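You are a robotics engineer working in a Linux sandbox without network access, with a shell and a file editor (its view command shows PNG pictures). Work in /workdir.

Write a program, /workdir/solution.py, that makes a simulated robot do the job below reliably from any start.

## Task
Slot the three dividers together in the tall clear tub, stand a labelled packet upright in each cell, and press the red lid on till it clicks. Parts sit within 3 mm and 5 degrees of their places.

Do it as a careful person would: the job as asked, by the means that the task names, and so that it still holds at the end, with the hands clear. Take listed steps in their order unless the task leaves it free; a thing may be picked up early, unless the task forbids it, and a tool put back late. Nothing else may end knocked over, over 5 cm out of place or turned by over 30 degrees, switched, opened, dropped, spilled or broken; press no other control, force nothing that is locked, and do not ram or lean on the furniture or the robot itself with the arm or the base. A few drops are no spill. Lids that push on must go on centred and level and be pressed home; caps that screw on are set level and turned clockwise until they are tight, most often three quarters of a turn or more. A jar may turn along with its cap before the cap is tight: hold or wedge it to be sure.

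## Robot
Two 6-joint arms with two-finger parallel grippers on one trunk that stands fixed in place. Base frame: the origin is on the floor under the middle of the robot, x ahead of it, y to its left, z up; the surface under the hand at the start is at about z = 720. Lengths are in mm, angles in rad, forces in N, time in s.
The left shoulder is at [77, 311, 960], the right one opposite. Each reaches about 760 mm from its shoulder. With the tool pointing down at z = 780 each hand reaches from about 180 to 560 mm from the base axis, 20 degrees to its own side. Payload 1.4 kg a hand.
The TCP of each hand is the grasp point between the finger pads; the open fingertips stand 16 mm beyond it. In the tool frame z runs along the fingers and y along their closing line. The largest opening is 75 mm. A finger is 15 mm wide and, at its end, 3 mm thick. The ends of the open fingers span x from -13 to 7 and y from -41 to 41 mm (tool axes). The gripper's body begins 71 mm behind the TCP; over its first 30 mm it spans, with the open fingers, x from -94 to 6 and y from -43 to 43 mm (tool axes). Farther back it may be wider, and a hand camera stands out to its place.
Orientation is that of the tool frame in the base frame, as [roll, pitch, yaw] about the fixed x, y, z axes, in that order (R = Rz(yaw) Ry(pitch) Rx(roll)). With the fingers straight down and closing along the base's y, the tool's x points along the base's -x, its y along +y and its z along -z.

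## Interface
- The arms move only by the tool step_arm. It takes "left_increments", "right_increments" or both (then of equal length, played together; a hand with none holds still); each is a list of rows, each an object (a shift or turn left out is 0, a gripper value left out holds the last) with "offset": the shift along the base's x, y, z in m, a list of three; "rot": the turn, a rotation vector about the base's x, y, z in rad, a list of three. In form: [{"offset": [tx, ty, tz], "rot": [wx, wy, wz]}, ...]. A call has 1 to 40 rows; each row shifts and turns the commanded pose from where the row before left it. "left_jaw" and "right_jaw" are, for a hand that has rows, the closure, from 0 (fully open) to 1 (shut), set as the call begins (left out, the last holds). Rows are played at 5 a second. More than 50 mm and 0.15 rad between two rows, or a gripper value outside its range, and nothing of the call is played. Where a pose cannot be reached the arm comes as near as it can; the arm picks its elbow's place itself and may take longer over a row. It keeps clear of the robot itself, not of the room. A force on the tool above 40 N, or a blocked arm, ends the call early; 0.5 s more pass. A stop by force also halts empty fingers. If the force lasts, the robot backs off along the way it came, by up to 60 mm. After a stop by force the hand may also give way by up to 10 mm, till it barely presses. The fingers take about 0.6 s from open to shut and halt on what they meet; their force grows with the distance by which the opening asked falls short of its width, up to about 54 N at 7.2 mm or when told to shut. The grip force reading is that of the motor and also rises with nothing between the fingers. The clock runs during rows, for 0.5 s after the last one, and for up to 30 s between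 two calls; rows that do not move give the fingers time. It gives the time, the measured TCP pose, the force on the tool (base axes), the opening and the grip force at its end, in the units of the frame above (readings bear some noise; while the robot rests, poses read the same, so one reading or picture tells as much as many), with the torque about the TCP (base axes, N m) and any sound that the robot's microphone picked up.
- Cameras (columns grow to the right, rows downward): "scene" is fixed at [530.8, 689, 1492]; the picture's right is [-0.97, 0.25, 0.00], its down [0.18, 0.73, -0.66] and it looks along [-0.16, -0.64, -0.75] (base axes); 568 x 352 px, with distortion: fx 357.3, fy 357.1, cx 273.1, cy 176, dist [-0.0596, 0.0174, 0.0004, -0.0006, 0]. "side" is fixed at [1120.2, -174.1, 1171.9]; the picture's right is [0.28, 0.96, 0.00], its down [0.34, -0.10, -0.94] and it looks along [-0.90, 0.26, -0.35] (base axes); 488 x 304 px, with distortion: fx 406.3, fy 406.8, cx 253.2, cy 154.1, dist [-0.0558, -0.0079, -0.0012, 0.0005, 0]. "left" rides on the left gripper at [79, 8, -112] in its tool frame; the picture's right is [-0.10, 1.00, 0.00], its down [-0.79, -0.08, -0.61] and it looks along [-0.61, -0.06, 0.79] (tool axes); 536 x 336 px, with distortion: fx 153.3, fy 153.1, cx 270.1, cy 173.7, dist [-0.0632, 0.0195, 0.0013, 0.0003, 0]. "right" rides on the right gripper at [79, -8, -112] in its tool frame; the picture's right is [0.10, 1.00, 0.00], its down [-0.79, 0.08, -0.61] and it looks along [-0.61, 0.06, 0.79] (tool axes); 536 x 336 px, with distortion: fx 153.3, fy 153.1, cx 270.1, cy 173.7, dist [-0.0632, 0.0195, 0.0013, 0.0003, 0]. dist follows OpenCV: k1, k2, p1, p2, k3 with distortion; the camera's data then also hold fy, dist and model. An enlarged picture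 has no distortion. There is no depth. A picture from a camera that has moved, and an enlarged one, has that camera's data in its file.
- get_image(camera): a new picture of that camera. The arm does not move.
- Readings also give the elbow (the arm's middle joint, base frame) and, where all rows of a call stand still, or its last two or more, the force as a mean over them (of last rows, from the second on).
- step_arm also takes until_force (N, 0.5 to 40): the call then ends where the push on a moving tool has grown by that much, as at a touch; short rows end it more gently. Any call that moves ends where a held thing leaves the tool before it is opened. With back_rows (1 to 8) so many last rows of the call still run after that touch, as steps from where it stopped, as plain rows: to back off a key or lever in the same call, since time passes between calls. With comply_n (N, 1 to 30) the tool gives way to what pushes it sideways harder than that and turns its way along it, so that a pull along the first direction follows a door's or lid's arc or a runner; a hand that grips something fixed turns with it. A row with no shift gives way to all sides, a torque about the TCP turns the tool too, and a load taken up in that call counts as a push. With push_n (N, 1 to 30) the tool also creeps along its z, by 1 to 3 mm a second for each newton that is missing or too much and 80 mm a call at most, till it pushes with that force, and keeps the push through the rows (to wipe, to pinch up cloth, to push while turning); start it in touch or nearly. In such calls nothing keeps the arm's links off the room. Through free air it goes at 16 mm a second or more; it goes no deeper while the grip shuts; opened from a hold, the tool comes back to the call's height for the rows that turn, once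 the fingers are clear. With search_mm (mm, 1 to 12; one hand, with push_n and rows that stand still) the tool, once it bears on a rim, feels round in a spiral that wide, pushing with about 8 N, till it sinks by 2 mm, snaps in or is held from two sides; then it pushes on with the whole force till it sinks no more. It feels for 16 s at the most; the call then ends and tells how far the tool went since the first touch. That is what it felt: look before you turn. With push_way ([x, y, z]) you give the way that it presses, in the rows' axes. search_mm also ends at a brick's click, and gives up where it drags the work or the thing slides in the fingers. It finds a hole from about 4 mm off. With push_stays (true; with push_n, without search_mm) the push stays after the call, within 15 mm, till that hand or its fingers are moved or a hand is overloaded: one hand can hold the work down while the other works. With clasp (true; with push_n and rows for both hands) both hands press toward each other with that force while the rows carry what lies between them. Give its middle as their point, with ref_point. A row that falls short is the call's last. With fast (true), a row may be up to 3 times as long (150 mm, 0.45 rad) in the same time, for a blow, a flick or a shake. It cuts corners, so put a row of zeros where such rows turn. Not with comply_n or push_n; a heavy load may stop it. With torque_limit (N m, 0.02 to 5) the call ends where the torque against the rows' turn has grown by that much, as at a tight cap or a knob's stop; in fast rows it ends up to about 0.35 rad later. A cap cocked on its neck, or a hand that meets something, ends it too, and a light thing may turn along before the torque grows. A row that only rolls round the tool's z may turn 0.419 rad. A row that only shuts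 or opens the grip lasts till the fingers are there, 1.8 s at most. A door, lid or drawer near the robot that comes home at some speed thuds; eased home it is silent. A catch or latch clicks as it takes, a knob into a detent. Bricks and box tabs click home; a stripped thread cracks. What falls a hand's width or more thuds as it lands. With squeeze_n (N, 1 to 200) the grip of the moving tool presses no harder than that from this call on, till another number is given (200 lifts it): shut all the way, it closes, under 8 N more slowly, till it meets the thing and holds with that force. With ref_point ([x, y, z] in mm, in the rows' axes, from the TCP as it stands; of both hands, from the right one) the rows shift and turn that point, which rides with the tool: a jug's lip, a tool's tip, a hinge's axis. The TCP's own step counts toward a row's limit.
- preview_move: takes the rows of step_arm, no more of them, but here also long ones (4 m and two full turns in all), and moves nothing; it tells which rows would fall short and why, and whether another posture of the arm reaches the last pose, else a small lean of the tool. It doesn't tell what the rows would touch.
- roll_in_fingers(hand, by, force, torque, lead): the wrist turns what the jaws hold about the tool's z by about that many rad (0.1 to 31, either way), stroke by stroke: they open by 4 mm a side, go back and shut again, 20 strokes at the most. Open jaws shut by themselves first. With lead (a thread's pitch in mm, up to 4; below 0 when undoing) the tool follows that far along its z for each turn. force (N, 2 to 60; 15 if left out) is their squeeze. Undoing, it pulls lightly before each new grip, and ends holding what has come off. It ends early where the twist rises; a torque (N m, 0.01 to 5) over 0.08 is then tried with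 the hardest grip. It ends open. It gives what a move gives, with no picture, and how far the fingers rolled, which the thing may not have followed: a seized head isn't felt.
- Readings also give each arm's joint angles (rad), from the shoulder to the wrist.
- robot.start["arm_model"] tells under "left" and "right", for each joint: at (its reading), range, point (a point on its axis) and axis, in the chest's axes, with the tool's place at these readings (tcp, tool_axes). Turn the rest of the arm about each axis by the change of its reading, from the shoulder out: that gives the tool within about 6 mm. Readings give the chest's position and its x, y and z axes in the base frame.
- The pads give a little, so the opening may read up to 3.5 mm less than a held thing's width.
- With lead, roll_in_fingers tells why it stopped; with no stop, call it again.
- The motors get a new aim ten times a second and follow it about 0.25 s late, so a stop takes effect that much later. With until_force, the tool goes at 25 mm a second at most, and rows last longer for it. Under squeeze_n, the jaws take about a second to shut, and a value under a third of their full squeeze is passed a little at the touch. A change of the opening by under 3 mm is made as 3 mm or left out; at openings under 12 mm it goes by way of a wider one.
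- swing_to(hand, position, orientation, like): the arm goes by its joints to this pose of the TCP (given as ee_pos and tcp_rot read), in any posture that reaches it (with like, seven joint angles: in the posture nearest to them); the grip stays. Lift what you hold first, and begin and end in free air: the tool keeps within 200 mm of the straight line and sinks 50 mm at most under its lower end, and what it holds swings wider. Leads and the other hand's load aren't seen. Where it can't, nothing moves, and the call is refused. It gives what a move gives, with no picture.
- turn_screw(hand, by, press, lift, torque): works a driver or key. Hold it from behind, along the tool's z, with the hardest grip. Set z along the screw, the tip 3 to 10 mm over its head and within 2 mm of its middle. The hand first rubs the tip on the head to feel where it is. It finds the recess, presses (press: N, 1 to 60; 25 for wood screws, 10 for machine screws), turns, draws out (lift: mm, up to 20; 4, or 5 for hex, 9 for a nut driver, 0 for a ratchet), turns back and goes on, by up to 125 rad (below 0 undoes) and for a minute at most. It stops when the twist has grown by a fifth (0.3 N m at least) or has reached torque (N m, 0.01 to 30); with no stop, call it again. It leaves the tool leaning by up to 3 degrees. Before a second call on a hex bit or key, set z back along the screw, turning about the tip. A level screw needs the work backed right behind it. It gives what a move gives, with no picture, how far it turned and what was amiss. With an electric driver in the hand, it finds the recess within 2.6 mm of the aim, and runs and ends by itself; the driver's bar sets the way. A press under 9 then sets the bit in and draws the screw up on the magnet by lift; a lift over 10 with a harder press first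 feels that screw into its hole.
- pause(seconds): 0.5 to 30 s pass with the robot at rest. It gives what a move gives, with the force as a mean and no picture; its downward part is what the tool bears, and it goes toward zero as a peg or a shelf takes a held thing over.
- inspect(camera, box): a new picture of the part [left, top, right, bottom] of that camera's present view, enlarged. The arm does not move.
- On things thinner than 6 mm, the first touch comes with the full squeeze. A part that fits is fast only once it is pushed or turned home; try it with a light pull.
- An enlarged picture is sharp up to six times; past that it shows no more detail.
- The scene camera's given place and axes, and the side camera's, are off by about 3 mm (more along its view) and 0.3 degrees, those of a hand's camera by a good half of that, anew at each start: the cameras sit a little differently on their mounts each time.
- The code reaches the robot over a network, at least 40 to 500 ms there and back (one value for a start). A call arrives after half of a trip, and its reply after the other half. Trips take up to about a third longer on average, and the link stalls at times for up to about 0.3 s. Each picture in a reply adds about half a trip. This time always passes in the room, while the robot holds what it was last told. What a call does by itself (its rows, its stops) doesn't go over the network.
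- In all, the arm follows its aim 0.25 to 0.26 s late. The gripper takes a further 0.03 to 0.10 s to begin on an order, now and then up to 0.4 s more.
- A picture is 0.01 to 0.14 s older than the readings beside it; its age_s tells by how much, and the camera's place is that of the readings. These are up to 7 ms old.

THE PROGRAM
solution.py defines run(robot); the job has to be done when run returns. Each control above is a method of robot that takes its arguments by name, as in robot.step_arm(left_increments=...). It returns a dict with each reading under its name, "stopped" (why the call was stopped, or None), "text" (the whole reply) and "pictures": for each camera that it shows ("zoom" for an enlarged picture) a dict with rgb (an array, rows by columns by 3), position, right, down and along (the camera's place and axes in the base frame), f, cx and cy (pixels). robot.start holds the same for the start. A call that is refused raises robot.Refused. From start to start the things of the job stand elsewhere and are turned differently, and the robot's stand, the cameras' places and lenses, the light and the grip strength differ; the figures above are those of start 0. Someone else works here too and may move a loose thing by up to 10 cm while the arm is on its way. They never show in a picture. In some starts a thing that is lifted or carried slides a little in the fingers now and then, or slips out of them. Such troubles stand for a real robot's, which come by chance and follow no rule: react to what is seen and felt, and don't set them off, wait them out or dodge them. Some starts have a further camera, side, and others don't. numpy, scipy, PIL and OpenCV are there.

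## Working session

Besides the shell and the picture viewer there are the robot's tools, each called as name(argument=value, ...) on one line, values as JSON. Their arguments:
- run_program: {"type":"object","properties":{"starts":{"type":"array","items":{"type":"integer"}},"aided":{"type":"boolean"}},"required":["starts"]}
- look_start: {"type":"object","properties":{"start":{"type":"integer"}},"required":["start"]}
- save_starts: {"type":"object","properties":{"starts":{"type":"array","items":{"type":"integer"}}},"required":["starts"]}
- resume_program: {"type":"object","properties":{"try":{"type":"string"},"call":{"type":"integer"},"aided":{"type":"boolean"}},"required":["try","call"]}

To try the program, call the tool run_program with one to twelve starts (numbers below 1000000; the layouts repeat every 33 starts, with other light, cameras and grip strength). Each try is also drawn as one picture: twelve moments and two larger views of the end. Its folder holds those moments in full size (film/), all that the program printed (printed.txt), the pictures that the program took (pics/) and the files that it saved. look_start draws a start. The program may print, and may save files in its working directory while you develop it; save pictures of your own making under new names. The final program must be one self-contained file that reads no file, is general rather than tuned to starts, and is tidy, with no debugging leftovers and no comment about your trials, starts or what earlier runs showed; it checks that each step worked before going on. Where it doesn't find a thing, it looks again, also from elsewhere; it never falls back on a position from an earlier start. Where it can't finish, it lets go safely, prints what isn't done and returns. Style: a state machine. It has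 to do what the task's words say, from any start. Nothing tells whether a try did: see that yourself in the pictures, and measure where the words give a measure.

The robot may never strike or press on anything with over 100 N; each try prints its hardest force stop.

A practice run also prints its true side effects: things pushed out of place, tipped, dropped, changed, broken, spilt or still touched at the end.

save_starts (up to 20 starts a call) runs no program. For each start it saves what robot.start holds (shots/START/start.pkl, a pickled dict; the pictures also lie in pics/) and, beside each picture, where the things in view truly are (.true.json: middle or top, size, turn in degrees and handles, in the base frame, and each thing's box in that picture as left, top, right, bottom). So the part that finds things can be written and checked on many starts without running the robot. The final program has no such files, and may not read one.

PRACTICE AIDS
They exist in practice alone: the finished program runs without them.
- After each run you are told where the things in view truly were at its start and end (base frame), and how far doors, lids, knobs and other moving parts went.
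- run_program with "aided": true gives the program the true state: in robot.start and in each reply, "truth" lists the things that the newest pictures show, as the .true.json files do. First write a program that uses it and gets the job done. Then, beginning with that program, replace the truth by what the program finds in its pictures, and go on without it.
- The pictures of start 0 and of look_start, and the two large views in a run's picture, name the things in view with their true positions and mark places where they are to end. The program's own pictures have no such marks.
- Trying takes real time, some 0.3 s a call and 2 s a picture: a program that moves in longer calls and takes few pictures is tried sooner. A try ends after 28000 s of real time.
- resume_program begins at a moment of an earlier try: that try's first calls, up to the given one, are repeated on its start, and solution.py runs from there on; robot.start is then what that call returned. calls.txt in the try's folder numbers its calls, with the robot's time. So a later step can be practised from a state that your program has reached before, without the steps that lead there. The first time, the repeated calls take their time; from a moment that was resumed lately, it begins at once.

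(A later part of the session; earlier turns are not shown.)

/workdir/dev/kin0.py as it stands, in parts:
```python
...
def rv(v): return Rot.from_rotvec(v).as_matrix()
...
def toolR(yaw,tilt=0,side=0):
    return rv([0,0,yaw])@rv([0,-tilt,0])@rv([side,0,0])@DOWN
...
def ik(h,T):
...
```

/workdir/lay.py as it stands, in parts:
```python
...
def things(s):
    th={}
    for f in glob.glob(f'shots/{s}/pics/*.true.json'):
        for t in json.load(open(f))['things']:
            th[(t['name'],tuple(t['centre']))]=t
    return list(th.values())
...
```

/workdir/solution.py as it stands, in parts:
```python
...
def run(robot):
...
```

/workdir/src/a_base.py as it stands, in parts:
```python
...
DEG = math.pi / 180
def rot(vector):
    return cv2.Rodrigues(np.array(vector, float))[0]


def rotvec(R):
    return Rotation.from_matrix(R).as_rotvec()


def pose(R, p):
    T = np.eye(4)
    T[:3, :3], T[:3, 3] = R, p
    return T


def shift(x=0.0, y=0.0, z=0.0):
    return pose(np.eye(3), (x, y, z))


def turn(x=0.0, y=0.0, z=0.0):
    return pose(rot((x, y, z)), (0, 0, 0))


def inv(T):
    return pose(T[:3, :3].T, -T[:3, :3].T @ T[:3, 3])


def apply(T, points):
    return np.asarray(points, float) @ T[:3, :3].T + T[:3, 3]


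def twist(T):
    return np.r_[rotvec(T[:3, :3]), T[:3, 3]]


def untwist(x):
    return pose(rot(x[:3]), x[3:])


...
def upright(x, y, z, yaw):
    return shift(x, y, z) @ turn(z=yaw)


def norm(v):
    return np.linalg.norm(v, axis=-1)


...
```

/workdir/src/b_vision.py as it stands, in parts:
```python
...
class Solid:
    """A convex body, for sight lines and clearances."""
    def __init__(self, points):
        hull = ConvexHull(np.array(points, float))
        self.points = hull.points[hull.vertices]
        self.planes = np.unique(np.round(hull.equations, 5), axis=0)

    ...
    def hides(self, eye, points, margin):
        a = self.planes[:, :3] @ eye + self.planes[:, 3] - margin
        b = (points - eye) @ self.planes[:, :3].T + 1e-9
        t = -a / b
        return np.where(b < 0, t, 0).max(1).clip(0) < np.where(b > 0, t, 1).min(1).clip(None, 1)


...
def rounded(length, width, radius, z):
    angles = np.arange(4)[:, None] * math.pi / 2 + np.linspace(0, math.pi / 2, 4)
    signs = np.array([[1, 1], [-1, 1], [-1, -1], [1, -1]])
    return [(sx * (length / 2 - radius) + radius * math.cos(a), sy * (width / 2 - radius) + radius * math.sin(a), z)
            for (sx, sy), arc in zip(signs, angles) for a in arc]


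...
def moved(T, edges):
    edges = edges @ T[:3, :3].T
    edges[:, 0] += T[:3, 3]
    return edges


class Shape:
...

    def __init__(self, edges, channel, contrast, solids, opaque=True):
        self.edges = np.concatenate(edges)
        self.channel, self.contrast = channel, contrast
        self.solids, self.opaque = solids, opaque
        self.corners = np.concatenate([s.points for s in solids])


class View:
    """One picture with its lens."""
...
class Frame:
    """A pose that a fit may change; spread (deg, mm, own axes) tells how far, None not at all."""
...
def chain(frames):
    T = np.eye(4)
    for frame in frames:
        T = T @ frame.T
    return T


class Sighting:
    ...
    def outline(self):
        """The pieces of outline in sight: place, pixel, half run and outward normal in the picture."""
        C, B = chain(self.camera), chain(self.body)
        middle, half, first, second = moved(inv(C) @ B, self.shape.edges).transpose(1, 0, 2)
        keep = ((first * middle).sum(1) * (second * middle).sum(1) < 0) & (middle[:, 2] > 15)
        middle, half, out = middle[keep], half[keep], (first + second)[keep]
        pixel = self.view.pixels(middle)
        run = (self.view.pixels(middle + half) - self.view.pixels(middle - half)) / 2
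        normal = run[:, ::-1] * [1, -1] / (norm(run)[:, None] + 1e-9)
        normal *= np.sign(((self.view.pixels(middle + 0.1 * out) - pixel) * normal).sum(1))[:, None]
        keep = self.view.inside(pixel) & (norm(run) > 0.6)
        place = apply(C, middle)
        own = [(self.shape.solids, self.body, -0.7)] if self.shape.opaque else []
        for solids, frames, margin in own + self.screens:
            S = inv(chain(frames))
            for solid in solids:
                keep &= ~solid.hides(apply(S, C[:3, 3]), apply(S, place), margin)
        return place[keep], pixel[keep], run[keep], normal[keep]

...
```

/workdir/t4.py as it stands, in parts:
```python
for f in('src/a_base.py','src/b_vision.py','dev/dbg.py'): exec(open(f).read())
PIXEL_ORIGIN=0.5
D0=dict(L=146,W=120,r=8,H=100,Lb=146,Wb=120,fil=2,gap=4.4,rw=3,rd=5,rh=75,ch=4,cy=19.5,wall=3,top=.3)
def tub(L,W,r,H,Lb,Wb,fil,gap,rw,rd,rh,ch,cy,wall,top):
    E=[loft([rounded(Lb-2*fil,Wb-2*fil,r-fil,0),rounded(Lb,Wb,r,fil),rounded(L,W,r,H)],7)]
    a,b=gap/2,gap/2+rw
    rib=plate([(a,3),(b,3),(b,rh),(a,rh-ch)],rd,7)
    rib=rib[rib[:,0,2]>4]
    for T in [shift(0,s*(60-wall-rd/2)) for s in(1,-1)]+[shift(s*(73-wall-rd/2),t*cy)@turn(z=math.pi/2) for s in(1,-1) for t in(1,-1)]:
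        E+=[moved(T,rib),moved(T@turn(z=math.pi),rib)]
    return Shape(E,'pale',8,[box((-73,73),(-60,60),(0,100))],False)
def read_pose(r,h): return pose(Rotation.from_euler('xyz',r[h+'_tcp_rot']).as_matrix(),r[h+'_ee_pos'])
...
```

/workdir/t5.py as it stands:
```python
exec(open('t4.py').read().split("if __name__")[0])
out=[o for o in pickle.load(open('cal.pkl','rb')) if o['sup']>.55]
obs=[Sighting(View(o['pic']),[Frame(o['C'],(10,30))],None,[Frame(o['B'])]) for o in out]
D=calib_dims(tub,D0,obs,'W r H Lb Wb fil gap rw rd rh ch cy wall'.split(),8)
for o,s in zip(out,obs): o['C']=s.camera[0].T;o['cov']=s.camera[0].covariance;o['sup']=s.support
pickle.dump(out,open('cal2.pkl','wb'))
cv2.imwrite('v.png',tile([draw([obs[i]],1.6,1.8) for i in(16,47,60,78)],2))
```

View /workdir/v.png

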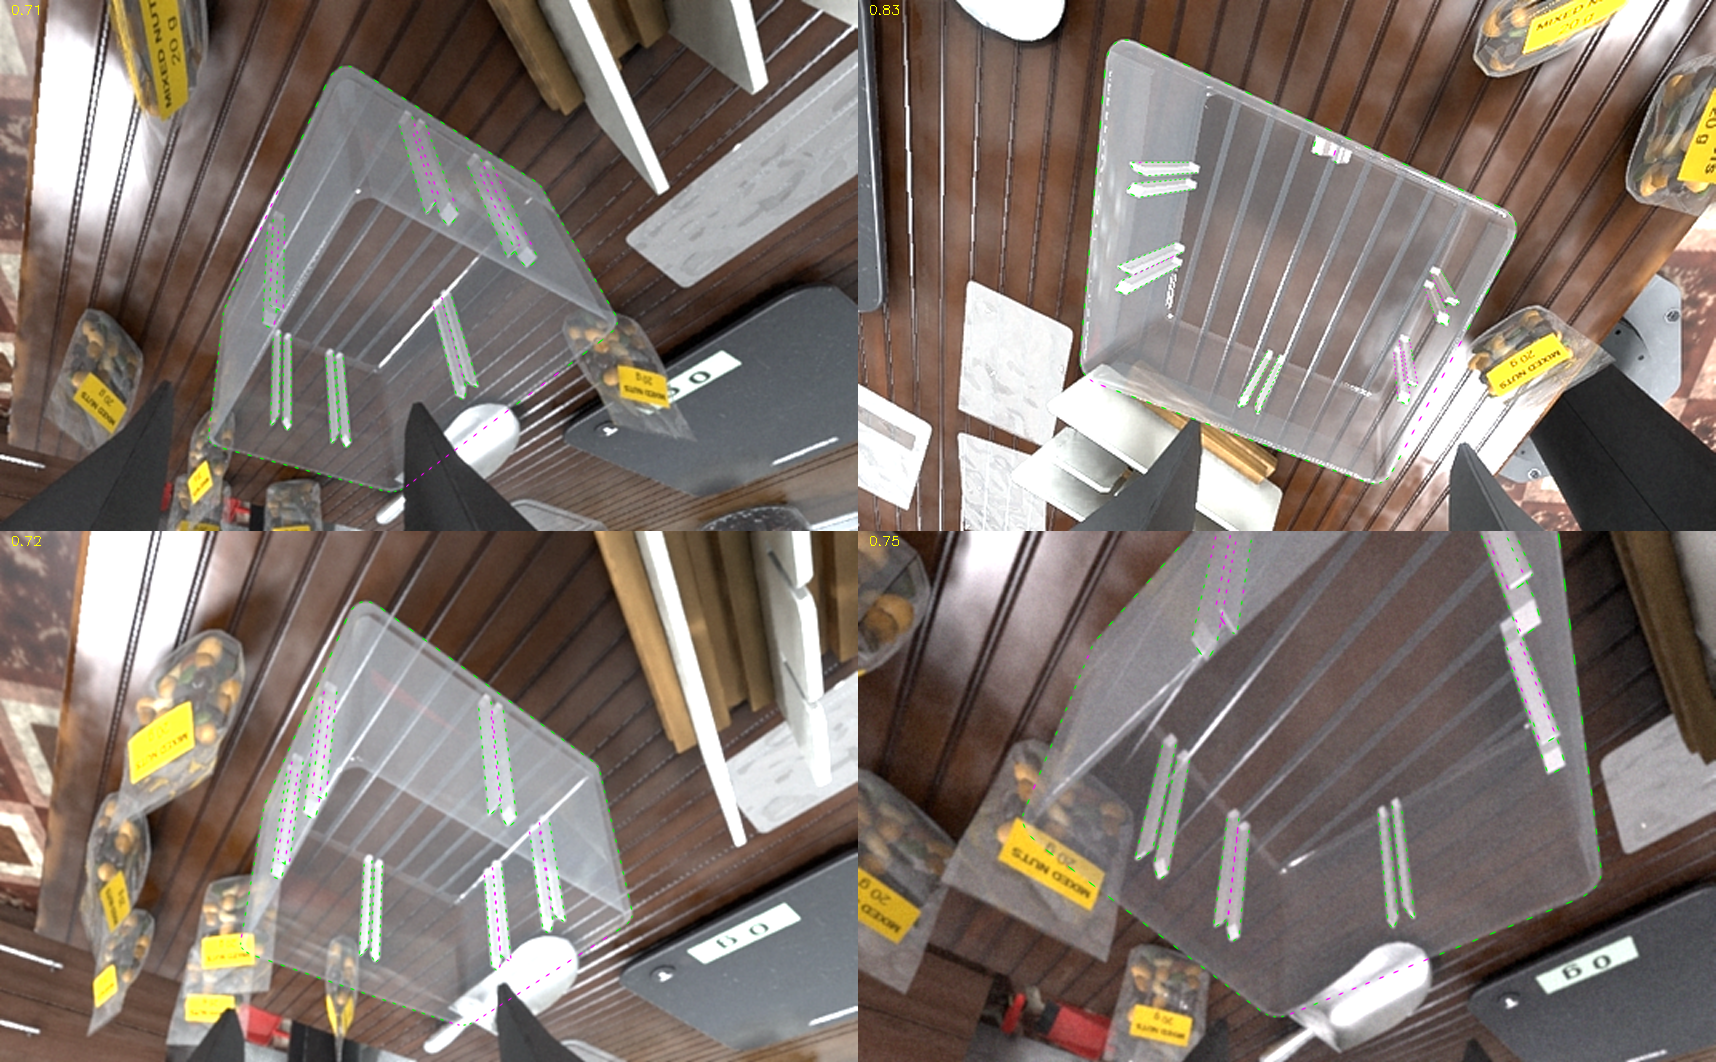

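```bash
cd /workdir; python3 - <<'E'
s=open('src/b_vision.py').read()
s=s.replace('''    def __init__(self, edges, channel, contrast, solids, opaque=True):''','''    def __init__(self, edges, channel, contrast, solids, opaque=None):''')
s=s.replace("self.solids, self.opaque = solids, opaque","self.solids, self.opaque = solids, solids if opaque is None else opaque")
s=s.replace('''        own = [(self.shape.solids, self.body, -0.7)] if self.shape.opaque else []
        for solids, frames, margin in own + self.screens:
            S = inv(chain(frames))
            for solid in solids:
                keep &= ~solid.hides(apply(S, C[:3, 3]), apply(S, place), margin)
''','''        for solids, frames, margin in [(self.shape.opaque, self.body, -0.3)] + self.screens:
            S = inv(chain(frames))
            eye, points = apply(S, C[:3, 3]), apply(S, place)
            for solid in solids:
                keep &= ~solid.hides(eye, points, margin)
''')
open('src/b_vision.py','w').write(s)
s=open('t4.py').read()
s=s.replace("H=100,","H=99.7,").replace("fil=2,","fil=3.7,").replace("rh=75,ch=4","rh=79,ch=5").replace("gap=4.4","gap=4.6").replace("top=.3","top=2")
s=s.replace("rounded(Lb-2*fil,Wb-2*fil,r-fil,0)","rounded(Lb-2*top,Wb-2*top,r-top,0)")
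s=s.replace("    rib=rib[rib","    R=[];rib=rib[rib").replace("        E+=[moved(T,rib),moved(T@turn(z=math.pi),rib)]","        for M in(T,T@turn(z=math.pi)): E+=[moved(M,rib)];R+=[Solid(apply(M,[(x,y,z) for x,z in[(a,3),(b,3),(b,rh),(a,rh-ch)] for y in(-rd/2,rd/2)]))]").replace("(0,100))],False)","(0,100))],R)")
open('t4.py','w').write(s)
s=open('t5.py').read()
s=s.replace("W r H Lb","W r top Lb").replace("Frame(o['C'],","Frame(shift(z=1.7)@o['C'],")
open('t5.py','w').write(s)
E
python3 t5.py
cat > t6.py <<'E'
exec(open('t4.py').read().split("if __name__")[0])
from scipy.optimize import least_squares
out=pickle.load(open('cal2.pkl','rb'))
def frames(m,q):
    T=shift(z=960);ax=[];pt=[];Ts=[]
    for i,qq in zip([0,1,3,4,5,6],q):
        p=np.array(m['point'][i]);a=np.array(m['axis'][i]);a/=norm(a);R=rot(a*(qq-m['at'][i]))
        ax.append(T[:3,:3]@a);pt.append(apply(T,p));T=T@pose(R,p-R@p);Ts.append(T)
    return T@pose(Rotation.from_matrix(np.array(m['tool_axes']).T).as_matrix(),m['tcp']),np.array(ax),np.array(pt)
def grav(m,q):
    T,ax,pt=frames(m,q)
    com=[(1,1.5,(pt[1]+pt[2])/2),(2,1.0,(pt[2]+pt[3])/2),(3,.45,(pt[3]+pt[4])/2),(4,.4,pt[5]),(5,.8,apply(T,[-44,0,-95]))]
    return np.array([sum(ax[j]@np.cross(c-pt[j],[0,0,-9.81e-3*ms]) for l,ms,c in com if l>=j) for j in range(6)])
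for st in(2,4,21):
  m0=pickle.load(open(f'shots/{st}/start.pkl','rb'))['arm_model']
  for h in('right','left'):
    O=[o for o in out if o['st']==st and o['h']==h];m=m0[h]
    Q=[np.array(o['last'][h+'_joint angles'])[[0,1,3,4,5,6]] for o in O];G=[grav(m,q) for q in Q]
    def res(x,white=True):
        r=[]
        for o,q,g in zip(O,Q,G):
            mount=inv(o['M'])@View(o['pic']).given
            Tt=upright(x[18],x[19],x[20],x[21]*DEG)@frames(m,q+x[:6]*DEG+x[6:12]*g*DEG)[0]@inv(frames(m,q)[0])@o['M']
            mt=mount@untwist(np.r_[x[12:15]*DEG,x[15:18]])
            if white: r+=list(np.linalg.cholesky(np.linalg.inv(o['cov']*.3+np.diag([(.1*DEG)**2]*3+[.1]*3))).T@twist(inv(o['C'])@Tt@mt))
            else:
                Tm=o['C']@inv(mt);r.append(np.r_[rotvec(Tm[:3,:3]@Tt[:3,:3].T)/DEG,Tm[:3,3]-Tt[:3,3]])
                _,ax,pt=frames(m,q);J=np.r_[ax.T/DEG,np.cross(ax,Tt[:3,3]-pt).T]*DEG;r[-1]=np.r_[r[-1],np.linalg.solve(J,r[-1])]
        return np.r_[r,x/sg] if white else np.array(r)
    for name,sg in(('off',np.r_[[3]*6,[1e-3]*6,[.2]*3,[2]*3,.5,.5,.3,.3]),('off+sag',np.r_[[3]*6,[1]*6,[.2]*3,[2]*3,.5,.5,.3,.3]),('free',np.r_[[3]*6,[1]*6,[3]*3,[6]*3,.5,.5,.3,.3])):
        s=least_squares(res,np.zeros(22));print(st,h,name,'%.0f'%s.cost,res(s.x,False).std(0));
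        if name!='off':print('      ',s.x[:6],s.x[6:12],s.x[12:18],s.x[18:])
E
python3 t6.py
```

```text
0.816 0.818 0.818 0.818 0.818 0.818 0.818 0.818 {'W': 120.02, 'r': 7.7, 'top': 2.0, 'Lb': 146.38, 'Wb': 120.34, 'fil': 3.63, 'gap': 4.68, 'rw': 2.88, 'rd': 4.98, 'rh': 79.07, 'ch': 4.89, 'cy': 19.5, 'wall': 2.99} [0.05 0.07 1.   0.09 0.09 0.17 0.03 0.02 0.02 0.08 0.13 0.01 0.02]
2 right off 166 [0.19 0.18 0.17 0.85 0.87 0.29 0.17 0.25 0.43 0.34 0.19 0.1 ]
2 right off+sag 122 [0.13 0.15 0.18 0.68 0.82 0.22 0.12 0.27 0.43 0.31 0.14 0.12]
       [ 0.54 -1.14  0.87 -0.82  1.5  -2.32] [ 0.    0.04 -0.07  0.83  1.13  0.  ] [ 0.01 -0.24 -0.2   0.5  -3.01 -0.06] [-0.28  1.55 -0.01  0.06]
2 right free 119 [0.13 0.15 0.18 0.67 0.82 0.22 0.12 0.27 0.44 0.32 0.14 0.13]
       [ 0.53 -1.18  0.86 -0.8   1.5  -1.72] [-0.    0.04 -0.07  0.85  1.18  0.  ] [ 0.    0.12 -0.69 -0.81 -3.17  0.04] [-0.27  1.52  0.    0.07]
2 left off 131 [0.07 0.1  0.17 1.11 1.04 0.53 0.16 0.53 1.09 0.61 0.11 0.13]
2 left off+sag 123 [0.11 0.1  0.18 1.1  1.07 0.38 0.15 0.66 1.28 0.73 0.09 0.14]
       [ 2.15 -2.24  2.42 -3.69 -1.15  0.95] [ 0.    0.09 -0.19  0.44  0.73 -0.  ] [ 0.17 -0.02 -0.07  1.15 -2.17  5.5 ] [-1.14  0.82 -0.28  2.39]
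2 left free 116 [0.12 0.11 0.18 1.   1.13 0.37 0.15 0.69 1.34 0.77 0.08 0.15]
       [ 2.05 -2.8   2.48 -3.24 -1.14 -0.59] [-0.    0.11 -0.23  0.58  0.95 -0.  ] [ 0.14  0.94 -1.31 -2.46 -4.89  7.52] [-1.07  0.82 -0.25  2.25]
4 right off 145 [0.15 0.12 0.17 0.51 0.94 0.42 0.13 0.16 0.26 0.2  0.15 0.12]
4 right off+sag 124 [0.1  0.09 0.18 0.44 0.92 0.39 0.11 0.2  0.34 0.22 0.1  0.14]
       [ 0.04 -0.98  1.46 -1.38 -0.48 -1.01] [-0.    0.03 -0.12  0.59  0.88 -0.02] [ 0.15 -0.12 -0.06 -1.69 -1.33  2.22] [-0.39  1.14 -0.02 -0.31]
4 right free 123 [0.11 0.09 0.18 0.44 0.92 0.39 0.11 0.21 0.34 0.22 0.1  0.14]
       [ 0.04 -1.    1.46 -1.37 -0.48 -0.98] [ 0.    0.03 -0.12  0.6   0.9  -0.02] [ 0.15 -0.11 -0.08 -1.76 -1.43  2.32] [-0.38  1.14 -0.01 -0.31]
4 left off 57 [0.13 0.08 0.14 0.72 0.89 0.47 0.12 0.32 0.69 0.43 0.14 0.09]
4 left off+sag 54 [0.1  0.05 0.14 0.7  0.91 0.42 0.12 0.35 0.74 0.46 0.08 0.1 ]
       [-0.16 -1.08  1.82 -1.13 -1.78  1.41] [-0.    0.04 -0.11  0.14  0.93  0.  ] [ 0.12 -0.1  -0.09  0.54 -2.32  0.74] [-0.36  0.26 -0.09  0.78]
4 left free 53 [0.1  0.04 0.14 0.7  0.91 0.43 0.12 0.35 0.74 0.45 0.08 0.11]
       [-0.16 -1.2   1.85 -1.1  -1.77  1.4 ] [ 0.    0.04 -0.11  0.18  1.04  0.  ] [ 0.12 -0.1  -0.11  0.55 -2.71  1.19] [-0.36  0.25 -0.08  0.78]
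21 right off 205 [0.16 0.2  0.21 0.71 1.02 0.66 0.16 0.25 0.4  0.34 0.18 0.21]
21 right off+sag 171 [0.16 0.11 0.21 0.62 0.94 0.61 0.14 0.2  0.31 0.25 0.17 0.23]
       [-1.6  -1.15  2.58  0.73  0.65  2.5 ] [ 0.    0.02 -0.19  0.84  0.66  0.02] [ 0.11  0.05  0.04 -0.13 -0.71  2.22] [ 0.63  0.39 -0.05  1.34]
21 right free 170 [0.16 0.11 0.21 0.61 0.94 0.61 0.14 0.19 0.31 0.25 0.17 0.23]
       [-1.6  -1.16  2.58  0.75  0.66  2.51] [-0.    0.02 -0.19  0.86  0.68  0.02] [ 0.11  0.06  0.04 -0.16 -0.79  2.32] [ 0.63  0.4  -0.04  1.34]
21 left off 87 [0.15 0.11 0.16 0.89 1.   0.54 0.17 0.2  0.49 0.35 0.16 0.09]
21 left off+sag 70 [0.1  0.1  0.17 0.83 0.85 0.38 0.15 0.21 0.46 0.32 0.11 0.12]
       [-0.62 -1.33  0.44  0.99  0.74  1.24] [-0.    0.07 -0.01  0.63  0.56 -0.  ] [ 0.16  0.01 -0.01  0.99  0.02  5.52] [ 0.19 -0.38  0.02 -0.5 ]
21 left free 66 [0.1  0.1  0.17 0.82 0.85 0.38 0.14 0.22 0.47 0.33 0.1  0.13]
       [-0.63 -1.4   0.4   1.05  0.73  1.47] [ 0.    0.07 -0.01  0.67  0.7  -0.  ] [ 0.16 -0.13  0.17  1.46 -0.36  5.94] [ 0.2  -0.39  0.03 -0.52]
```

```bash
cd /workdir; python3 - <<'E'
s=open('t6.py').read()
s=s.replace("    def res(x,white=True):","""    log=pickle.load(open(f'runs/005_start{st}/log.pkl','rb'));steps=[r for n,k,r in log if n=='step_arm'];S=[]
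    for o in O:
        i=[r['clock'] for r in steps].index(o['last']['clock']);S.append(np.clip((np.array(steps[i][h+'_joint angles'])-steps[i-1][h+'_joint angles'])[[0,1,3,4,5,6]]/.01,-1,1))
    def res(x,white=True):""").replace("for o,q,g in zip(O,Q,G)","for o,q,g,sn in zip(O,Q,G,S)").replace("x[6:12]*g*DEG","x[6:12]*g*DEG+x[22:28]*sn*DEG+x[28:34]*np.tanh(g/.05)*DEG")
s=s[:s.index("    for name,sg")]+"""    for name,sg in(('bl',np.r_[[3]*6,[1]*6,[.2]*3,[2]*3,.5,.5,.3,.3,[.3]*6,[1e-3]*6]),('bl2',np.r_[[3]*6,[1]*6,[.2]*3,[2]*3,.5,.5,.3,.3,[.3]*6,[.3]*6]),):
        s=least_squares(res,np.zeros(34));print(st,h,name,'%.0f'%s.cost,res(s.x,False).std(0)[:6]);
        if name=='bl2':print('      ',s.x[:6],s.x[6:12],s.x[12:18],s.x[18:22],'\\n      ',s.x[22:28],s.x[28:])
"""
open('t6.py','w').write(s)
E
python3 t6.py
```

```text
2 right bl 40 [0.1  0.12 0.06 0.48 0.23 0.18]
2 right bl2 38 [0.1  0.12 0.06 0.46 0.22 0.18]
       [ 1.    0.17 -0.19 -0.99  1.5  -2.39] [ 0.   -0.01  0.01  0.58  0.45  0.  ] [ 0.05 -0.22 -0.19  0.29 -1.02 -1.82] [-0.4   0.95 -0.03 -0.39] 
       [-0.2  -0.05 -0.02  0.04 -0.07 -0.04] [-0.    0.   -0.    0.07  0.07  0.  ]
2 left bl 74 [0.11 0.1  0.12 0.43 0.44 0.41]
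2 left bl2 74 [0.11 0.11 0.12 0.43 0.44 0.41]
       [ 2.32 -1.14  1.3  -3.5  -1.12  0.88] [-0.    0.06 -0.11  0.39  0.76 -0.  ] [-0.   -0.03 -0.06  0.89 -0.93  4.18] [-1.23  0.93 -0.22  2.59] 
       [-0.18 -0.01 -0.01  0.03 -0.09 -0.01] [-0.   -0.01  0.01 -0.05  0.14 -0.  ]
4 right bl 46 [0.09 0.08 0.06 0.28 0.33 0.39]
4 right bl2 41 [0.09 0.06 0.06 0.24 0.31 0.38]
       [ 0.47  0.08  0.61 -1.64 -0.46 -1.02] [ 0.   -0.01 -0.05  0.34  0.3  -0.01] [ 0.15 -0.13 -0.06 -1.77  0.99  0.4 ] [-0.45  0.59  0.03 -0.64] 
       [-0.2   0.   -0.01  0.    0.02 -0.07] [ 0.    0.    0.01  0.11  0.19 -0.02]
4 left bl 29 [0.07 0.05 0.1  0.45 0.53 0.42]
4 left bl2 28 [0.08 0.05 0.1  0.41 0.48 0.42]
       [ 0.02 -0.47  0.56 -1.23 -1.82  1.36] [ 0.    0.03  0.05  0.14 -0.18 -0.  ] [ 0.05 -0.12 -0.1   0.31  0.09 -0.87] [-0.41  0.43 -0.09  0.91] 
       [-0.18 -0.   -0.01 -0.01  0.   -0.02] [ 0.   -0.    0.01 -0.01  0.26 -0.01]
21 right bl 90 [0.15 0.08 0.13 0.46 0.47 0.59]
21 right bl2 88 [0.14 0.09 0.13 0.41 0.47 0.6 ]
       [-1.11  0.07  1.69  0.61  0.69  2.42] [ 0.   -0.03 -0.14  0.5   0.32  0.02] [ 0.17  0.07  0.07 -0.38  0.93  0.69] [ 0.48 -0.13 -0.07  0.84] 
       [-0.21 -0.04 -0.    0.   -0.17 -0.06] [ 0.    0.    0.02  0.07 -0.11  0.03]
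21 left bl 15 [0.07 0.09 0.07 0.23 0.16 0.3 ]
21 left bl2 15 [0.07 0.09 0.07 0.2  0.17 0.3 ]
       [-0.4   0.07 -0.48  0.81  0.75  1.18] [-0.    0.01  0.07  0.48  0.68 -0.  ] [ 0.12 -0.   -0.03  0.91  2.81  3.27] [ 0.14  0.11 -0.01 -0.22] 
       [-0.2   0.    0.   -0.    0.04 -0.  ] [-0.    0.   -0.    0.05  0.14 -0.  ]
```

```bash
cd /workdir; cat > t7.py <<'E'
exec(open('dev/kin0.py').read())
from lay import things
def ok(h,T):
    q,m=ik(h,T);return m>0 and q[3]>.24+.35 and abs(q[4])<1.47 and abs(q[6])<1.98 and .2<q[5]<2.9
tilts=np.arange(-30,51,5)
def feas(h,x,y,yaw,zs):
    return np.array([any(all(ok(h,pose(toolR(yaw+f,np.radians(t)),[x,y,z])) for z in zs) for f in(0,np.pi)) for t in tilts])
def best(m): return '%3d'%min(tilts[m],key=lambda t:abs(t-10)) if m.any() else '  .'
for s in range(33):
    th=things(s);g=lambda n:[t for t in th if t['name']==n]
    t=g('tall clear tub')[0];a=np.radians(t['yaw']);P=lambda u,v:np.array(t['centre'][:2])+rv([0,0,a])[:2,:2]@[u,v]
    o='%2d '%s
    def job(src,xy,yaw,zp,zq,extra=0):
        r=''
        for h in('right','left'):
            B=feas(h,*xy,yaw+extra,zq)
            if src: B=B&feas(h,*src['centre'][:2],np.radians(src['yaw'])+extra,zp)
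            r+=best(B)
        return r+'|'
    o+='S'+job(g('short divider')[0],P(0,0),a+np.pi/2,[792,830],[781,886])
    L=sorted(g('long divider'),key=lambda t:t['centre'][1]);vs=sorted((19.5,-19.5),key=lambda v:P(0,v)[0])
    o+='L'+''.join(job(l,P(0,v),a,[792,830],[781,886]) for l,v in zip(L,vs))
    cells=sorted([P(u,v) for u in(-35,35) for v in(-39,0,39)],key=lambda p:p[0])
    o+='cells'+''.join(job(None,c,a,0,[810,890]) for c in cells[2:])
    o+='lid'+job(g('red tub lid')[0],P(0,0),a,[750,800],[840,870])+job(g('red tub lid')[0],P(0,0),a,[750,800],[840,870],np.pi/2)
    o+=' unreach pk %d'%sum(not any(feas(h,*p['centre'][:2],np.radians(p['yaw']),[807,880]).any() for h in('left','right')) for p in g('yellow label packet'))
    print(o)
E
python3 t7.py
```

```text
 0 S  . 40|L  . 35|  . 30|cells 15 20| 15 45| 20 40| 30 35|lid  . 30|  . 40| unreach pk 0
 1 S 10  .|L 10 30| 10 30|cells 10 20| 10 35| 10 20| 10 40|lid 20 30|  .  .| unreach pk 0
 2 S 10 30|L 10 20| 20 30|cells 10 20| 10 35| 10 30| 10 40|lid  . 25|  . 25| unreach pk 0
 3 S 10-10|L 10 20| 15 25|cells 10 15| 10 30| 10 20| 10 35|lid 50 20|  . -5| unreach pk 0
 4 S 30 40|L 25 40| 40 50|cells 10 50| 15 40| 15 50| 10  .|lid 45 45|  . 40| unreach pk 0
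 5 S 30 15|L 25 10| 35 15|cells 10 10| 10 30| 10 20| 15 15|lid  . 10|  . 10| unreach pk 0
 6 S 10  .|L 10 45| 35  .|cells 10 45| 10  .|  .  .|  .  .|lid  . 50|  .  .| unreach pk 0
 7 S 10 30|L 10 30| 10 45|cells 10 45| 10 30| 10  .| 10 45|lid  . 35|  . 30| unreach pk 0
 8 S 15 45|L 15 50| 25  .|cells 10  .| 25  .| -5  .| 40  .|lid  .  .|  . 40| unreach pk 0
 9 S 10  .|L 10 40|  . 50|cells 10 40| 10  .|  . 45|  .  .|lid  . 45| 50  .| unreach pk 0
10 S 45 10|L 35 10|  . 10|cells 10 10| 10 10| 20 10| 10 20|lid  . 10|  . 10| unreach pk 0
11 S 30 20|L 25  0| 40  .|cells 10-20| 15-10| 10  .| 25  .|lid  .-10|  . 20| unreach pk 0
12 S  . 35|L 50  .|  .  .|cells 30  .| 45  .| 45  .|  .  .|lid  .  .|  . 30| unreach pk 0
13 S 45 35|L 40 35| 45 45|cells 15 35| 10 45|-10 45| 15  .|lid  . 40|  . 35| unreach pk 0
14 S 25  .|L 25  .| 30  .|cells 10  .| 20  .| -5  .|-15  .|lid  .  .|  . 50| unreach pk 0
15 S 30 25|L 25 20| 40 30|cells 10 20| 10 35| 10 30| 10 45|lid  . 25|  . 25| unreach pk 0
16 S 10  .|L 10 45| 10  .|cells 10 45| 10  .| 10  .| 10  .|lid 45 50|  .  .| unreach pk 0
17 S 15 45|L 10 45| 25  .|cells 10  .| 25 50|-10  .|-20  .|lid  . 50|  . 40| unreach pk 1
18 S 30 25|L 30-10| 35  .|cells 10 45| 10-15| 10  .| 20  .|lid  .-20|  . 25| unreach pk 0
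19 S 15  .|L 10  .| 20  .|cells 10 50| 10  .|  .  .|  .  .|lid  .  .| 40  .| unreach pk 0
20 S  . 20|L  . 20|  . 25|cells 10 15| 10 30| 20 25| 10 40|lid  . 20|  . 20| unreach pk 0
21 S 15 20|L 10 15| 20 25|cells 10 30| 10 10| 10 40| 10 25|lid  . 20| 40 15| unreach pk 0
22 S 25 10|L 20 10| 35 10|cells 10 10| 10 25| 10 15| 10 10|lid  . 10|  . 10| unreach pk 0
23 S 10  .|L 10  .| 10  .|cells 10  .| 10  .| 10  .| -5  .|lid  .  .| 50  .| unreach pk 1
24 S 25 20|L 15 15| 35 25|cells 10 10| 10 25| 10 20| 10 35|lid  . 15|  . 15| unreach pk 0
25 S 35 15|L 25 10| 45 20|cells 15 20| 30 10| 30-20| 45 -5|lid  . 10|  . 10| unreach pk 0
26 S 35 35|L 25 40| 40  .|cells 10  .| 25-25| 20  .| 35  .|lid  . 45|  . 30| unreach pk 0
27 S 10  .|L 10  .|  .  .|cells 10  .| 10  .|  .  .|  .  .|lid  .  .|  .  .| unreach pk 0
28 S 50 30|L 30 40|  .  .|cells 10  .| 10-25| 10  .| 10  .|lid  . 45|  . 30| unreach pk 0
29 S 10  .|L 10 45| 10 50|cells 10 40| 10  .| 10 50| 10  .|lid 40 45|  .  .| unreach pk 0
30 S 45 50|L  . 50|  .  .|cells  . 50|  .  .|  .  .|  .  .|lid  . 50|  . 50| unreach pk 0
31 S 45 40|L 40 35|  . 50|cells 10 50| 10 35| 10  .| -5 50|lid  . 40|  . 35| unreach pk 1
32 S 10  .|L 10 35| 10 40|cells 10 30| 10 45| 10 40| 10  .|lid-15 40| 25  .| unreach pk 0
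```

```bash
cd /workdir; cat > t8.py <<'E'
exec(open('t6.py').read().split("for st in(2,4,21)")[0])
from scipy.optimize import least_squares
I=[0,1,3,4,5,6]
for run,hs in(('004_start2',['right']),('005_start2',['right','left']),('005_start4',['right','left']),('005_start21',['right','left'])):
  log=pickle.load(open(f'runs/{run}/log.pkl','rb'))
  for h in hs:
    m=log[0][2]['arm_model'][h];E=[];TA=[];DQ=[];prev=None;G=[];still=[]
    def ikn(T,q):
        q=np.array(q)[I]
        for _ in range(5):
            F,ax,pt=frames(m,q);J=np.r_[ax.T,np.cross(ax,F[:3,3]-pt).T]
            q=q+np.linalg.solve(J,np.r_[rotvec(T[:3,:3]@F[:3,:3].T),T[:3,3]-F[:3,3]])
        return q,J
    for n,k,r in log:
        if n=='step_arm' and h+'_increments' in k:
            q,J=ikn(read_pose(r,h),r[h+'_joint angles']);qc,_=ikn(k['cmd'][h],r[h+'_joint angles'])
            if prev is not None and (run[:3]=='004' or h+'_mean force' in r):
                E.append(qc-q);TA.append(J.T@np.r_[r[h+'_ft_torque'],np.array(r[h+'_wrist_force'])/1000]);DQ.append(q-prev);G.append(grav(m,q))
            prev=q
    E,TA,DQ,G=map(np.array,(E,TA,DQ,G));print(run,h)
    for j in range(6):
        k=np.abs(DQ).max(1)<.03 if run[:3]=='004' else np.ones(len(E),bool)
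        c=np.polyfit(E[k,j],TA[k,j],1);f=lambda a:'%5.1f+-%4.1f (%d)'%(np.median(a)*1e3,a.std()*1e3,len(a)) if len(a) else '-'
        print('  j',j,'kp',c,'res %.2f'%(np.polyval(c,E[k,j])-TA[k,j]).std(),'lead+',f(E[k&(DQ[:,j]>.002),j]),'lead-',f(E[k&(DQ[:,j]<-.002),j]),'g %.1f'%G[:,j].mean())
E
python3 t8.py
```

```text
004_start2 right
  j 0 kp [-31.81   0.02] res 0.23 lead+   6.8+- 0.2 (2) lead-   0.1+- 0.0 (1) g 0.0
  j 1 kp [45.96  0.3 ] res 0.82 lead+  24.3+-16.7 (13) lead-   0.8+-10.8 (6) g 12.0
  j 2 kp [-109.38   -0.12] res 0.72 lead+  11.1+-11.4 (21) lead- -20.0+-10.4 (22) g 5.4
  j 3 kp [154.3   0. ] res 0.69 lead+  10.4+- 5.6 (17) lead-  -7.1+- 7.3 (19) g 0.1
  j 4 kp [-20.26   0.13] res 0.10 lead+ - lead- - g 0.0
  j 5 kp [-6.75 -0.01] res 0.03 lead+   8.7+- 0.9 (3) lead- -11.2+- 2.6 (6) g 0.0
005_start2 right
  j 0 kp [-94.02   0.04] res 0.28 lead+   6.7+- 1.5 (16) lead-  -5.0+- 1.9 (6) g 0.0
  j 1 kp [55.25  0.09] res 0.35 lead+  17.6+- 3.4 (20) lead- -23.9+- 0.0 (1) g 10.4
  j 2 kp [-106.95    0.74] res 0.70 lead+  15.7+- 3.2 (2) lead- -16.6+- 6.6 (20) g 5.5
  j 3 kp [93.53  1.09] res 0.59 lead+   7.5+- 5.0 (19) lead- -14.6+-11.0 (3) g 0.2
  j 4 kp [0.37 0.04] res 0.15 lead+  11.6+- 3.4 (11) lead- -11.0+- 8.9 (10) g -0.0
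  j 5 kp [-25.39   0.07] res 0.12 lead+  11.4+- 1.3 (10) lead-  -9.0+- 2.5 (12) g -0.0
005_start2 left
  j 0 kp [-80.99   0.17] res 0.38 lead+   6.7+- 2.6 (6) lead-  -6.4+- 1.8 (4) g 0.0
  j 1 kp [36.51  0.21] res 1.14 lead+  19.4+-20.6 (10) lead- - g 12.6
  j 2 kp [-58.38   2.06] res 0.91 lead+ - lead-  -7.6+-32.2 (10) g 5.8
  j 3 kp [68.42  1.59] res 1.43 lead+   6.1+-15.7 (9) lead- -20.6+- 0.0 (1) g 0.5
  j 4 kp [ 3.51 -0.01] res 0.17 lead+  13.0+- 5.6 (6) lead- -12.7+- 4.7 (4) g -0.0
  j 5 kp [-30.21   0.11] res 0.18 lead+   9.1+- 3.5 (7) lead-  -9.9+- 1.9 (3) g 0.0
005_start4 right
  j 0 kp [-91.65   0.03] res 0.34 lead+   4.8+- 2.7 (18) lead-  -6.0+- 2.8 (4) g 0.0
  j 1 kp [10.24  1.04] res 0.37 lead+  16.7+- 5.7 (22) lead- - g 11.2
  j 2 kp [-8.33  2.43] res 0.44 lead+ - lead- -15.2+-11.4 (22) g 5.6
  j 3 kp [13.7  1.9] res 0.37 lead+   9.9+- 6.8 (20) lead- -14.9+- 7.8 (2) g 0.3
  j 4 kp [-0.82  0.04] res 0.12 lead+  12.1+- 2.9 (11) lead- -11.9+- 8.9 (10) g -0.0
  j 5 kp [-24.52   0.06] res 0.10 lead+  13.6+- 3.6 (11) lead- -12.4+- 2.3 (11) g 0.0
005_start4 left
  j 0 kp [-74.37   0.3 ] res 0.45 lead+   5.4+- 2.5 (8) lead-  -5.1+- 1.3 (2) g 0.0
  j 1 kp [20.18  0.38] res 0.83 lead+  26.8+-16.6 (10) lead- - g 13.2
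  j 2 kp [-17.42   1.53] res 0.88 lead+ - lead- -19.0+-41.6 (10) g 5.9
  j 3 kp [27.    1.52] res 0.79 lead+  10.4+-18.5 (10) lead- - g 0.7
  j 4 kp [3.35 0.02] res 0.10 lead+  12.2+- 0.8 (3) lead-  -7.6+- 3.5 (7) g 0.0
  j 5 kp [-26.21   0.07] res 0.16 lead+  11.8+- 5.8 (4) lead-  -6.0+- 3.8 (6) g 0.0
005_start21 right
  j 0 kp [-47.31  -0.1 ] res 0.32 lead+   6.2+- 1.8 (14) lead-  -6.3+- 3.1 (8) g 0.0
  j 1 kp [32.36  0.31] res 0.40 lead+  15.6+- 3.9 (18) lead- -10.4+-14.9 (4) g 9.6
  j 2 kp [-75.21   0.94] res 0.89 lead+  -4.8+-12.9 (5) lead- -15.7+-10.5 (16) g 5.4
  j 3 kp [54.08  0.88] res 0.79 lead+   8.6+- 5.1 (18) lead-  -6.0+- 5.8 (4) g 0.2
  j 4 kp [2.63 0.03] res 0.13 lead+  11.7+- 3.5 (13) lead- -14.5+- 7.4 (9) g -0.0
  j 5 kp [-17.52  -0.  ] res 0.10 lead+  10.5+- 1.9 (11) lead- -12.7+- 1.7 (11) g -0.0
005_start21 left
  j 0 kp [-87.7    0.15] res 0.16 lead+   6.4+- 1.5 (5) lead-  -6.7+- 1.2 (5) g 0.0
  j 1 kp [16.19  1.34] res 0.35 lead+  19.6+-13.8 (10) lead- - g 12.5
  j 2 kp [-9.93  2.7 ] res 0.48 lead+ - lead- -11.5+-29.3 (10) g 5.7
  j 3 kp [5.35 2.4 ] res 0.48 lead+   8.0+-17.8 (9) lead-  -2.8+- 0.0 (1) g 0.4
  j 4 kp [-2.27  0.01] res 0.13 lead+   8.4+- 8.8 (6) lead- -11.5+- 1.4 (4) g 0.0
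  j 5 kp [-34.72  -0.01] res 0.13 lead+  11.1+- 1.3 (6) lead-  -9.7+- 2.9 (4) g 0.0
```

```bash
cd /workdir; cat > t9.py <<'E'
exec(open('dev/kin0.py').read())
np.set_printoptions(precision=2,suppress=True,linewidth=200)
I=[0,1,3,4,5,6]
for run in('005_start4',):
  log=pickle.load(open(f'runs/{run}/log.pkl','rb'))
  h='left'
  for n,k,r in log:
    if n=='step_arm' and h+'_increments' in k:
        qc=ik(h,k['cmd'][h])[0][I];q=ik(h,read_pose(r,h))[0][I]
        print(len(k[h+'_increments']),qc,((qc-q)*1000).round(),np.array(r[h+'_ee_pos'])-k['cmd'][h][:3,3],r[h+'_wrist_force'],[l for l in r['text'].split('\n') if not l.startswith(('left','right','chest','clock'))])
import glob
A=[]
for s in range(36):
  for h,m in pickle.load(open(f'shots/{s}/start.pkl','rb'))['arm_model'].items():
    p=np.array(m['point']);a=np.array(m['axis']);q=m['at'];X=np.array(m['tool_axes']);t=a[1];r=np.cross(t,[0,0,1])
    ang=lambda v:np.arctan2(v@r,v[2])%(2*np.pi)
    d=np.cross(t,a[5]);d*=np.sign(-d[2]);W=p[5]+a[5]*((p[6]-p[5])@a[5])
    A.append([(p[1]-p[0])@r,p[1,2],np.linalg.norm(p[3]-p[1]),np.linalg.norm(p[4]-p[3]),1e3*((ang(p[3]-p[1])-q[1]+1)%(2*np.pi)-1),1e3*(q[1]+q[3]-ang(p[4]-p[3])),1e3*(ang(d)-q[1]-q[3]-q[4]),(W-p[4])@d,(W-p[4])@np.cross(d,t),(W-p[0])@t,(p[6]-W)@np.cross(a[5],a[6]),*(X@(m['tcp']-W))])
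print(np.mean(A,0),np.std(A,0))
E
python3 t9.py
```

```text
15 [-0.95  0.06  1.76  1.32  1.57 -0.05] [ -3.  21. -24.  -3.  -9. -11.] [-4.3 -5.6 -0.2] [-1.3, -3.1, -2.5] []
17 [ 0.77  0.32  1.68  0.84  1.57 -0.  ] [ 13.  27. -22. -17.  10. -17.] [-5.04  8.31  3.1 ] [-4.1, 4.4, -1.0] []
9 [ 0.82  0.87  0.87  0.9   1.49 -0.31] [  4.  25. -13.   6.  -9. -12.] [2.32 2.7  9.71] [-8.1, 8.5, -3.0] []
6 [ 0.77  0.32  1.68  0.84  1.57 -0.  ] [-12. -23.  27.  -1.  12.  21.] [ 0.96 -8.79 -0.8 ] [2.8, -3.5, 1.1] []
9 [0.82 1.13 0.48 1.17 1.54 0.06] [ 8. 24. 10.  8. -4. 12.] [ 7.74 -0.2  16.25] [-2.0, 2.3, 1.2] []
6 [ 0.77  0.32  1.68  0.84  1.57 -0.  ] [ -8. -17.  14. -23.  10. -12.] [-5.34 -2.39 -2.8 ] [2.4, -3.9, 1.3] []
18 [0.67 1.11 0.56 1.37 1.35 1.63] [ -4.  51. -73.  40. -16.  11.] [-1.4   1.61  5.69] [-8.3, 5.8, -1.4] []
15 [ 0.77  0.32  1.68  0.84  1.57 -0.  ] [ 13. -20.  19. -29.  14. -37.] [-1.14  2.31 -2.7 ] [4.7, -4.1, 0.0] []
9 [ 0.78  1.1   0.54  1.24  1.49 -0.59] [  9.  60. -79.  38.  -5.  -4.] [2.05 5.66 9.82] [-7.3, 7.6, -0.7] []
6 [ 0.77  0.32  1.68  0.84  1.57 -0.  ] [  7. -10.   2. -14.  14.  43.] [-0.84  3.81 -3.4 ] [3.7, -2.0, 1.6] []
9 [0.85 1.03 0.53 1.16 1.82 0.42] [  4.  54. -78.  42.  12.  14.] [-0.9   2.24  6.78] [-6.9, 9.9, -2.5] []
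6 [ 0.77  0.32  1.68  0.84  1.57 -0.  ] [ -6. -20.  14. -16. -17. -30.] [-1.04 -0.09 -3.8 ] [3.2, -3.0, 1.5] []
10 [ 0.79  1.02  0.57  1.09  1.4  -0.39] [ 5. 21. -3.  8. -7. -0.] [ 4.51  1.38 10.88] [-6.7, 5.9, -2.0] []
7 [ 0.77  0.32  1.68  0.84  1.57 -0.  ] [ -4. -19.  10.  -8.  15.  28.] [-1.84 -1.99 -4.3 ] [4.0, -4.7, 1.2] []
17 [ 0.88  1.08  0.56  1.41  1.59 -1.48] [ 6. 21. -8.  1. 12. -8.] [0.3  1.01 7.53] [-6.8, 8.4, -2.7] []
14 [ 0.77  0.32  1.68  0.84  1.57 -0.  ] [ -3. -17.   7. -19.  13.  45.] [-3.14  1.31 -4.5 ] [3.4, -4.3, 0.6] []
8 [ 0.75  0.79  1.02  0.9   1.46 -0.13] [ -6.  28. -26.  12.  -9.  -8.] [-2.84 -0.33  6.76] [-6.3, 4.7, -1.3] []
5 [ 0.77  0.32  1.68  0.84  1.57 -0.  ] [  7. -27.  13.  -3.  15.  21.] [ 2.36 -0.49 -6.1 ] [4.0, -1.7, 0.3] []
9 [ 0.8   1.07  0.46  1.18  1.64 -0.01] [ 9. 20. 35. -3. 14. -1.] [ 5.59 -1.8  21.12] [-0.6, 0.8, 0.7] []
6 [ 0.77  0.32  1.68  0.84  1.57 -0.  ] [ -8. -14.  14. -26. -10.  11.] [-2.54  1.31 -1.9 ] [2.7, -4.3, 1.2] []
9 [ 0.78  1.11  0.54  1.13  1.54 -0.27] [   1.   66. -103.   54.   -8.   -3.] [-0.75  3.35  7.15] [-9.2, 7.9, -2.5] []
6 [ 0.77  0.32  1.68  0.84  1.57 -0.  ] [ -1. -17.  22. -20.  12.  29.] [-0.14 -1.59 -0.4 ] [2.9, -3.1, 2.0] []
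17 [-0.95  0.06  1.76  1.32  1.57 -0.05] [  1.  19. -19.  10.   9.   5.] [-0.6 -2.8 -0.2] [-2.1, -5.3, -2.7] []
[ 20.     0.   264.   252.24   0.   240.14  -0.    73.99   0.     0.    -0.    44.01   0.   166.31] [0.03 0.   0.03 0.04 0.15 0.19 0.1  0.04 0.04 0.03 0.04 0.04 0.04 0.04]
```

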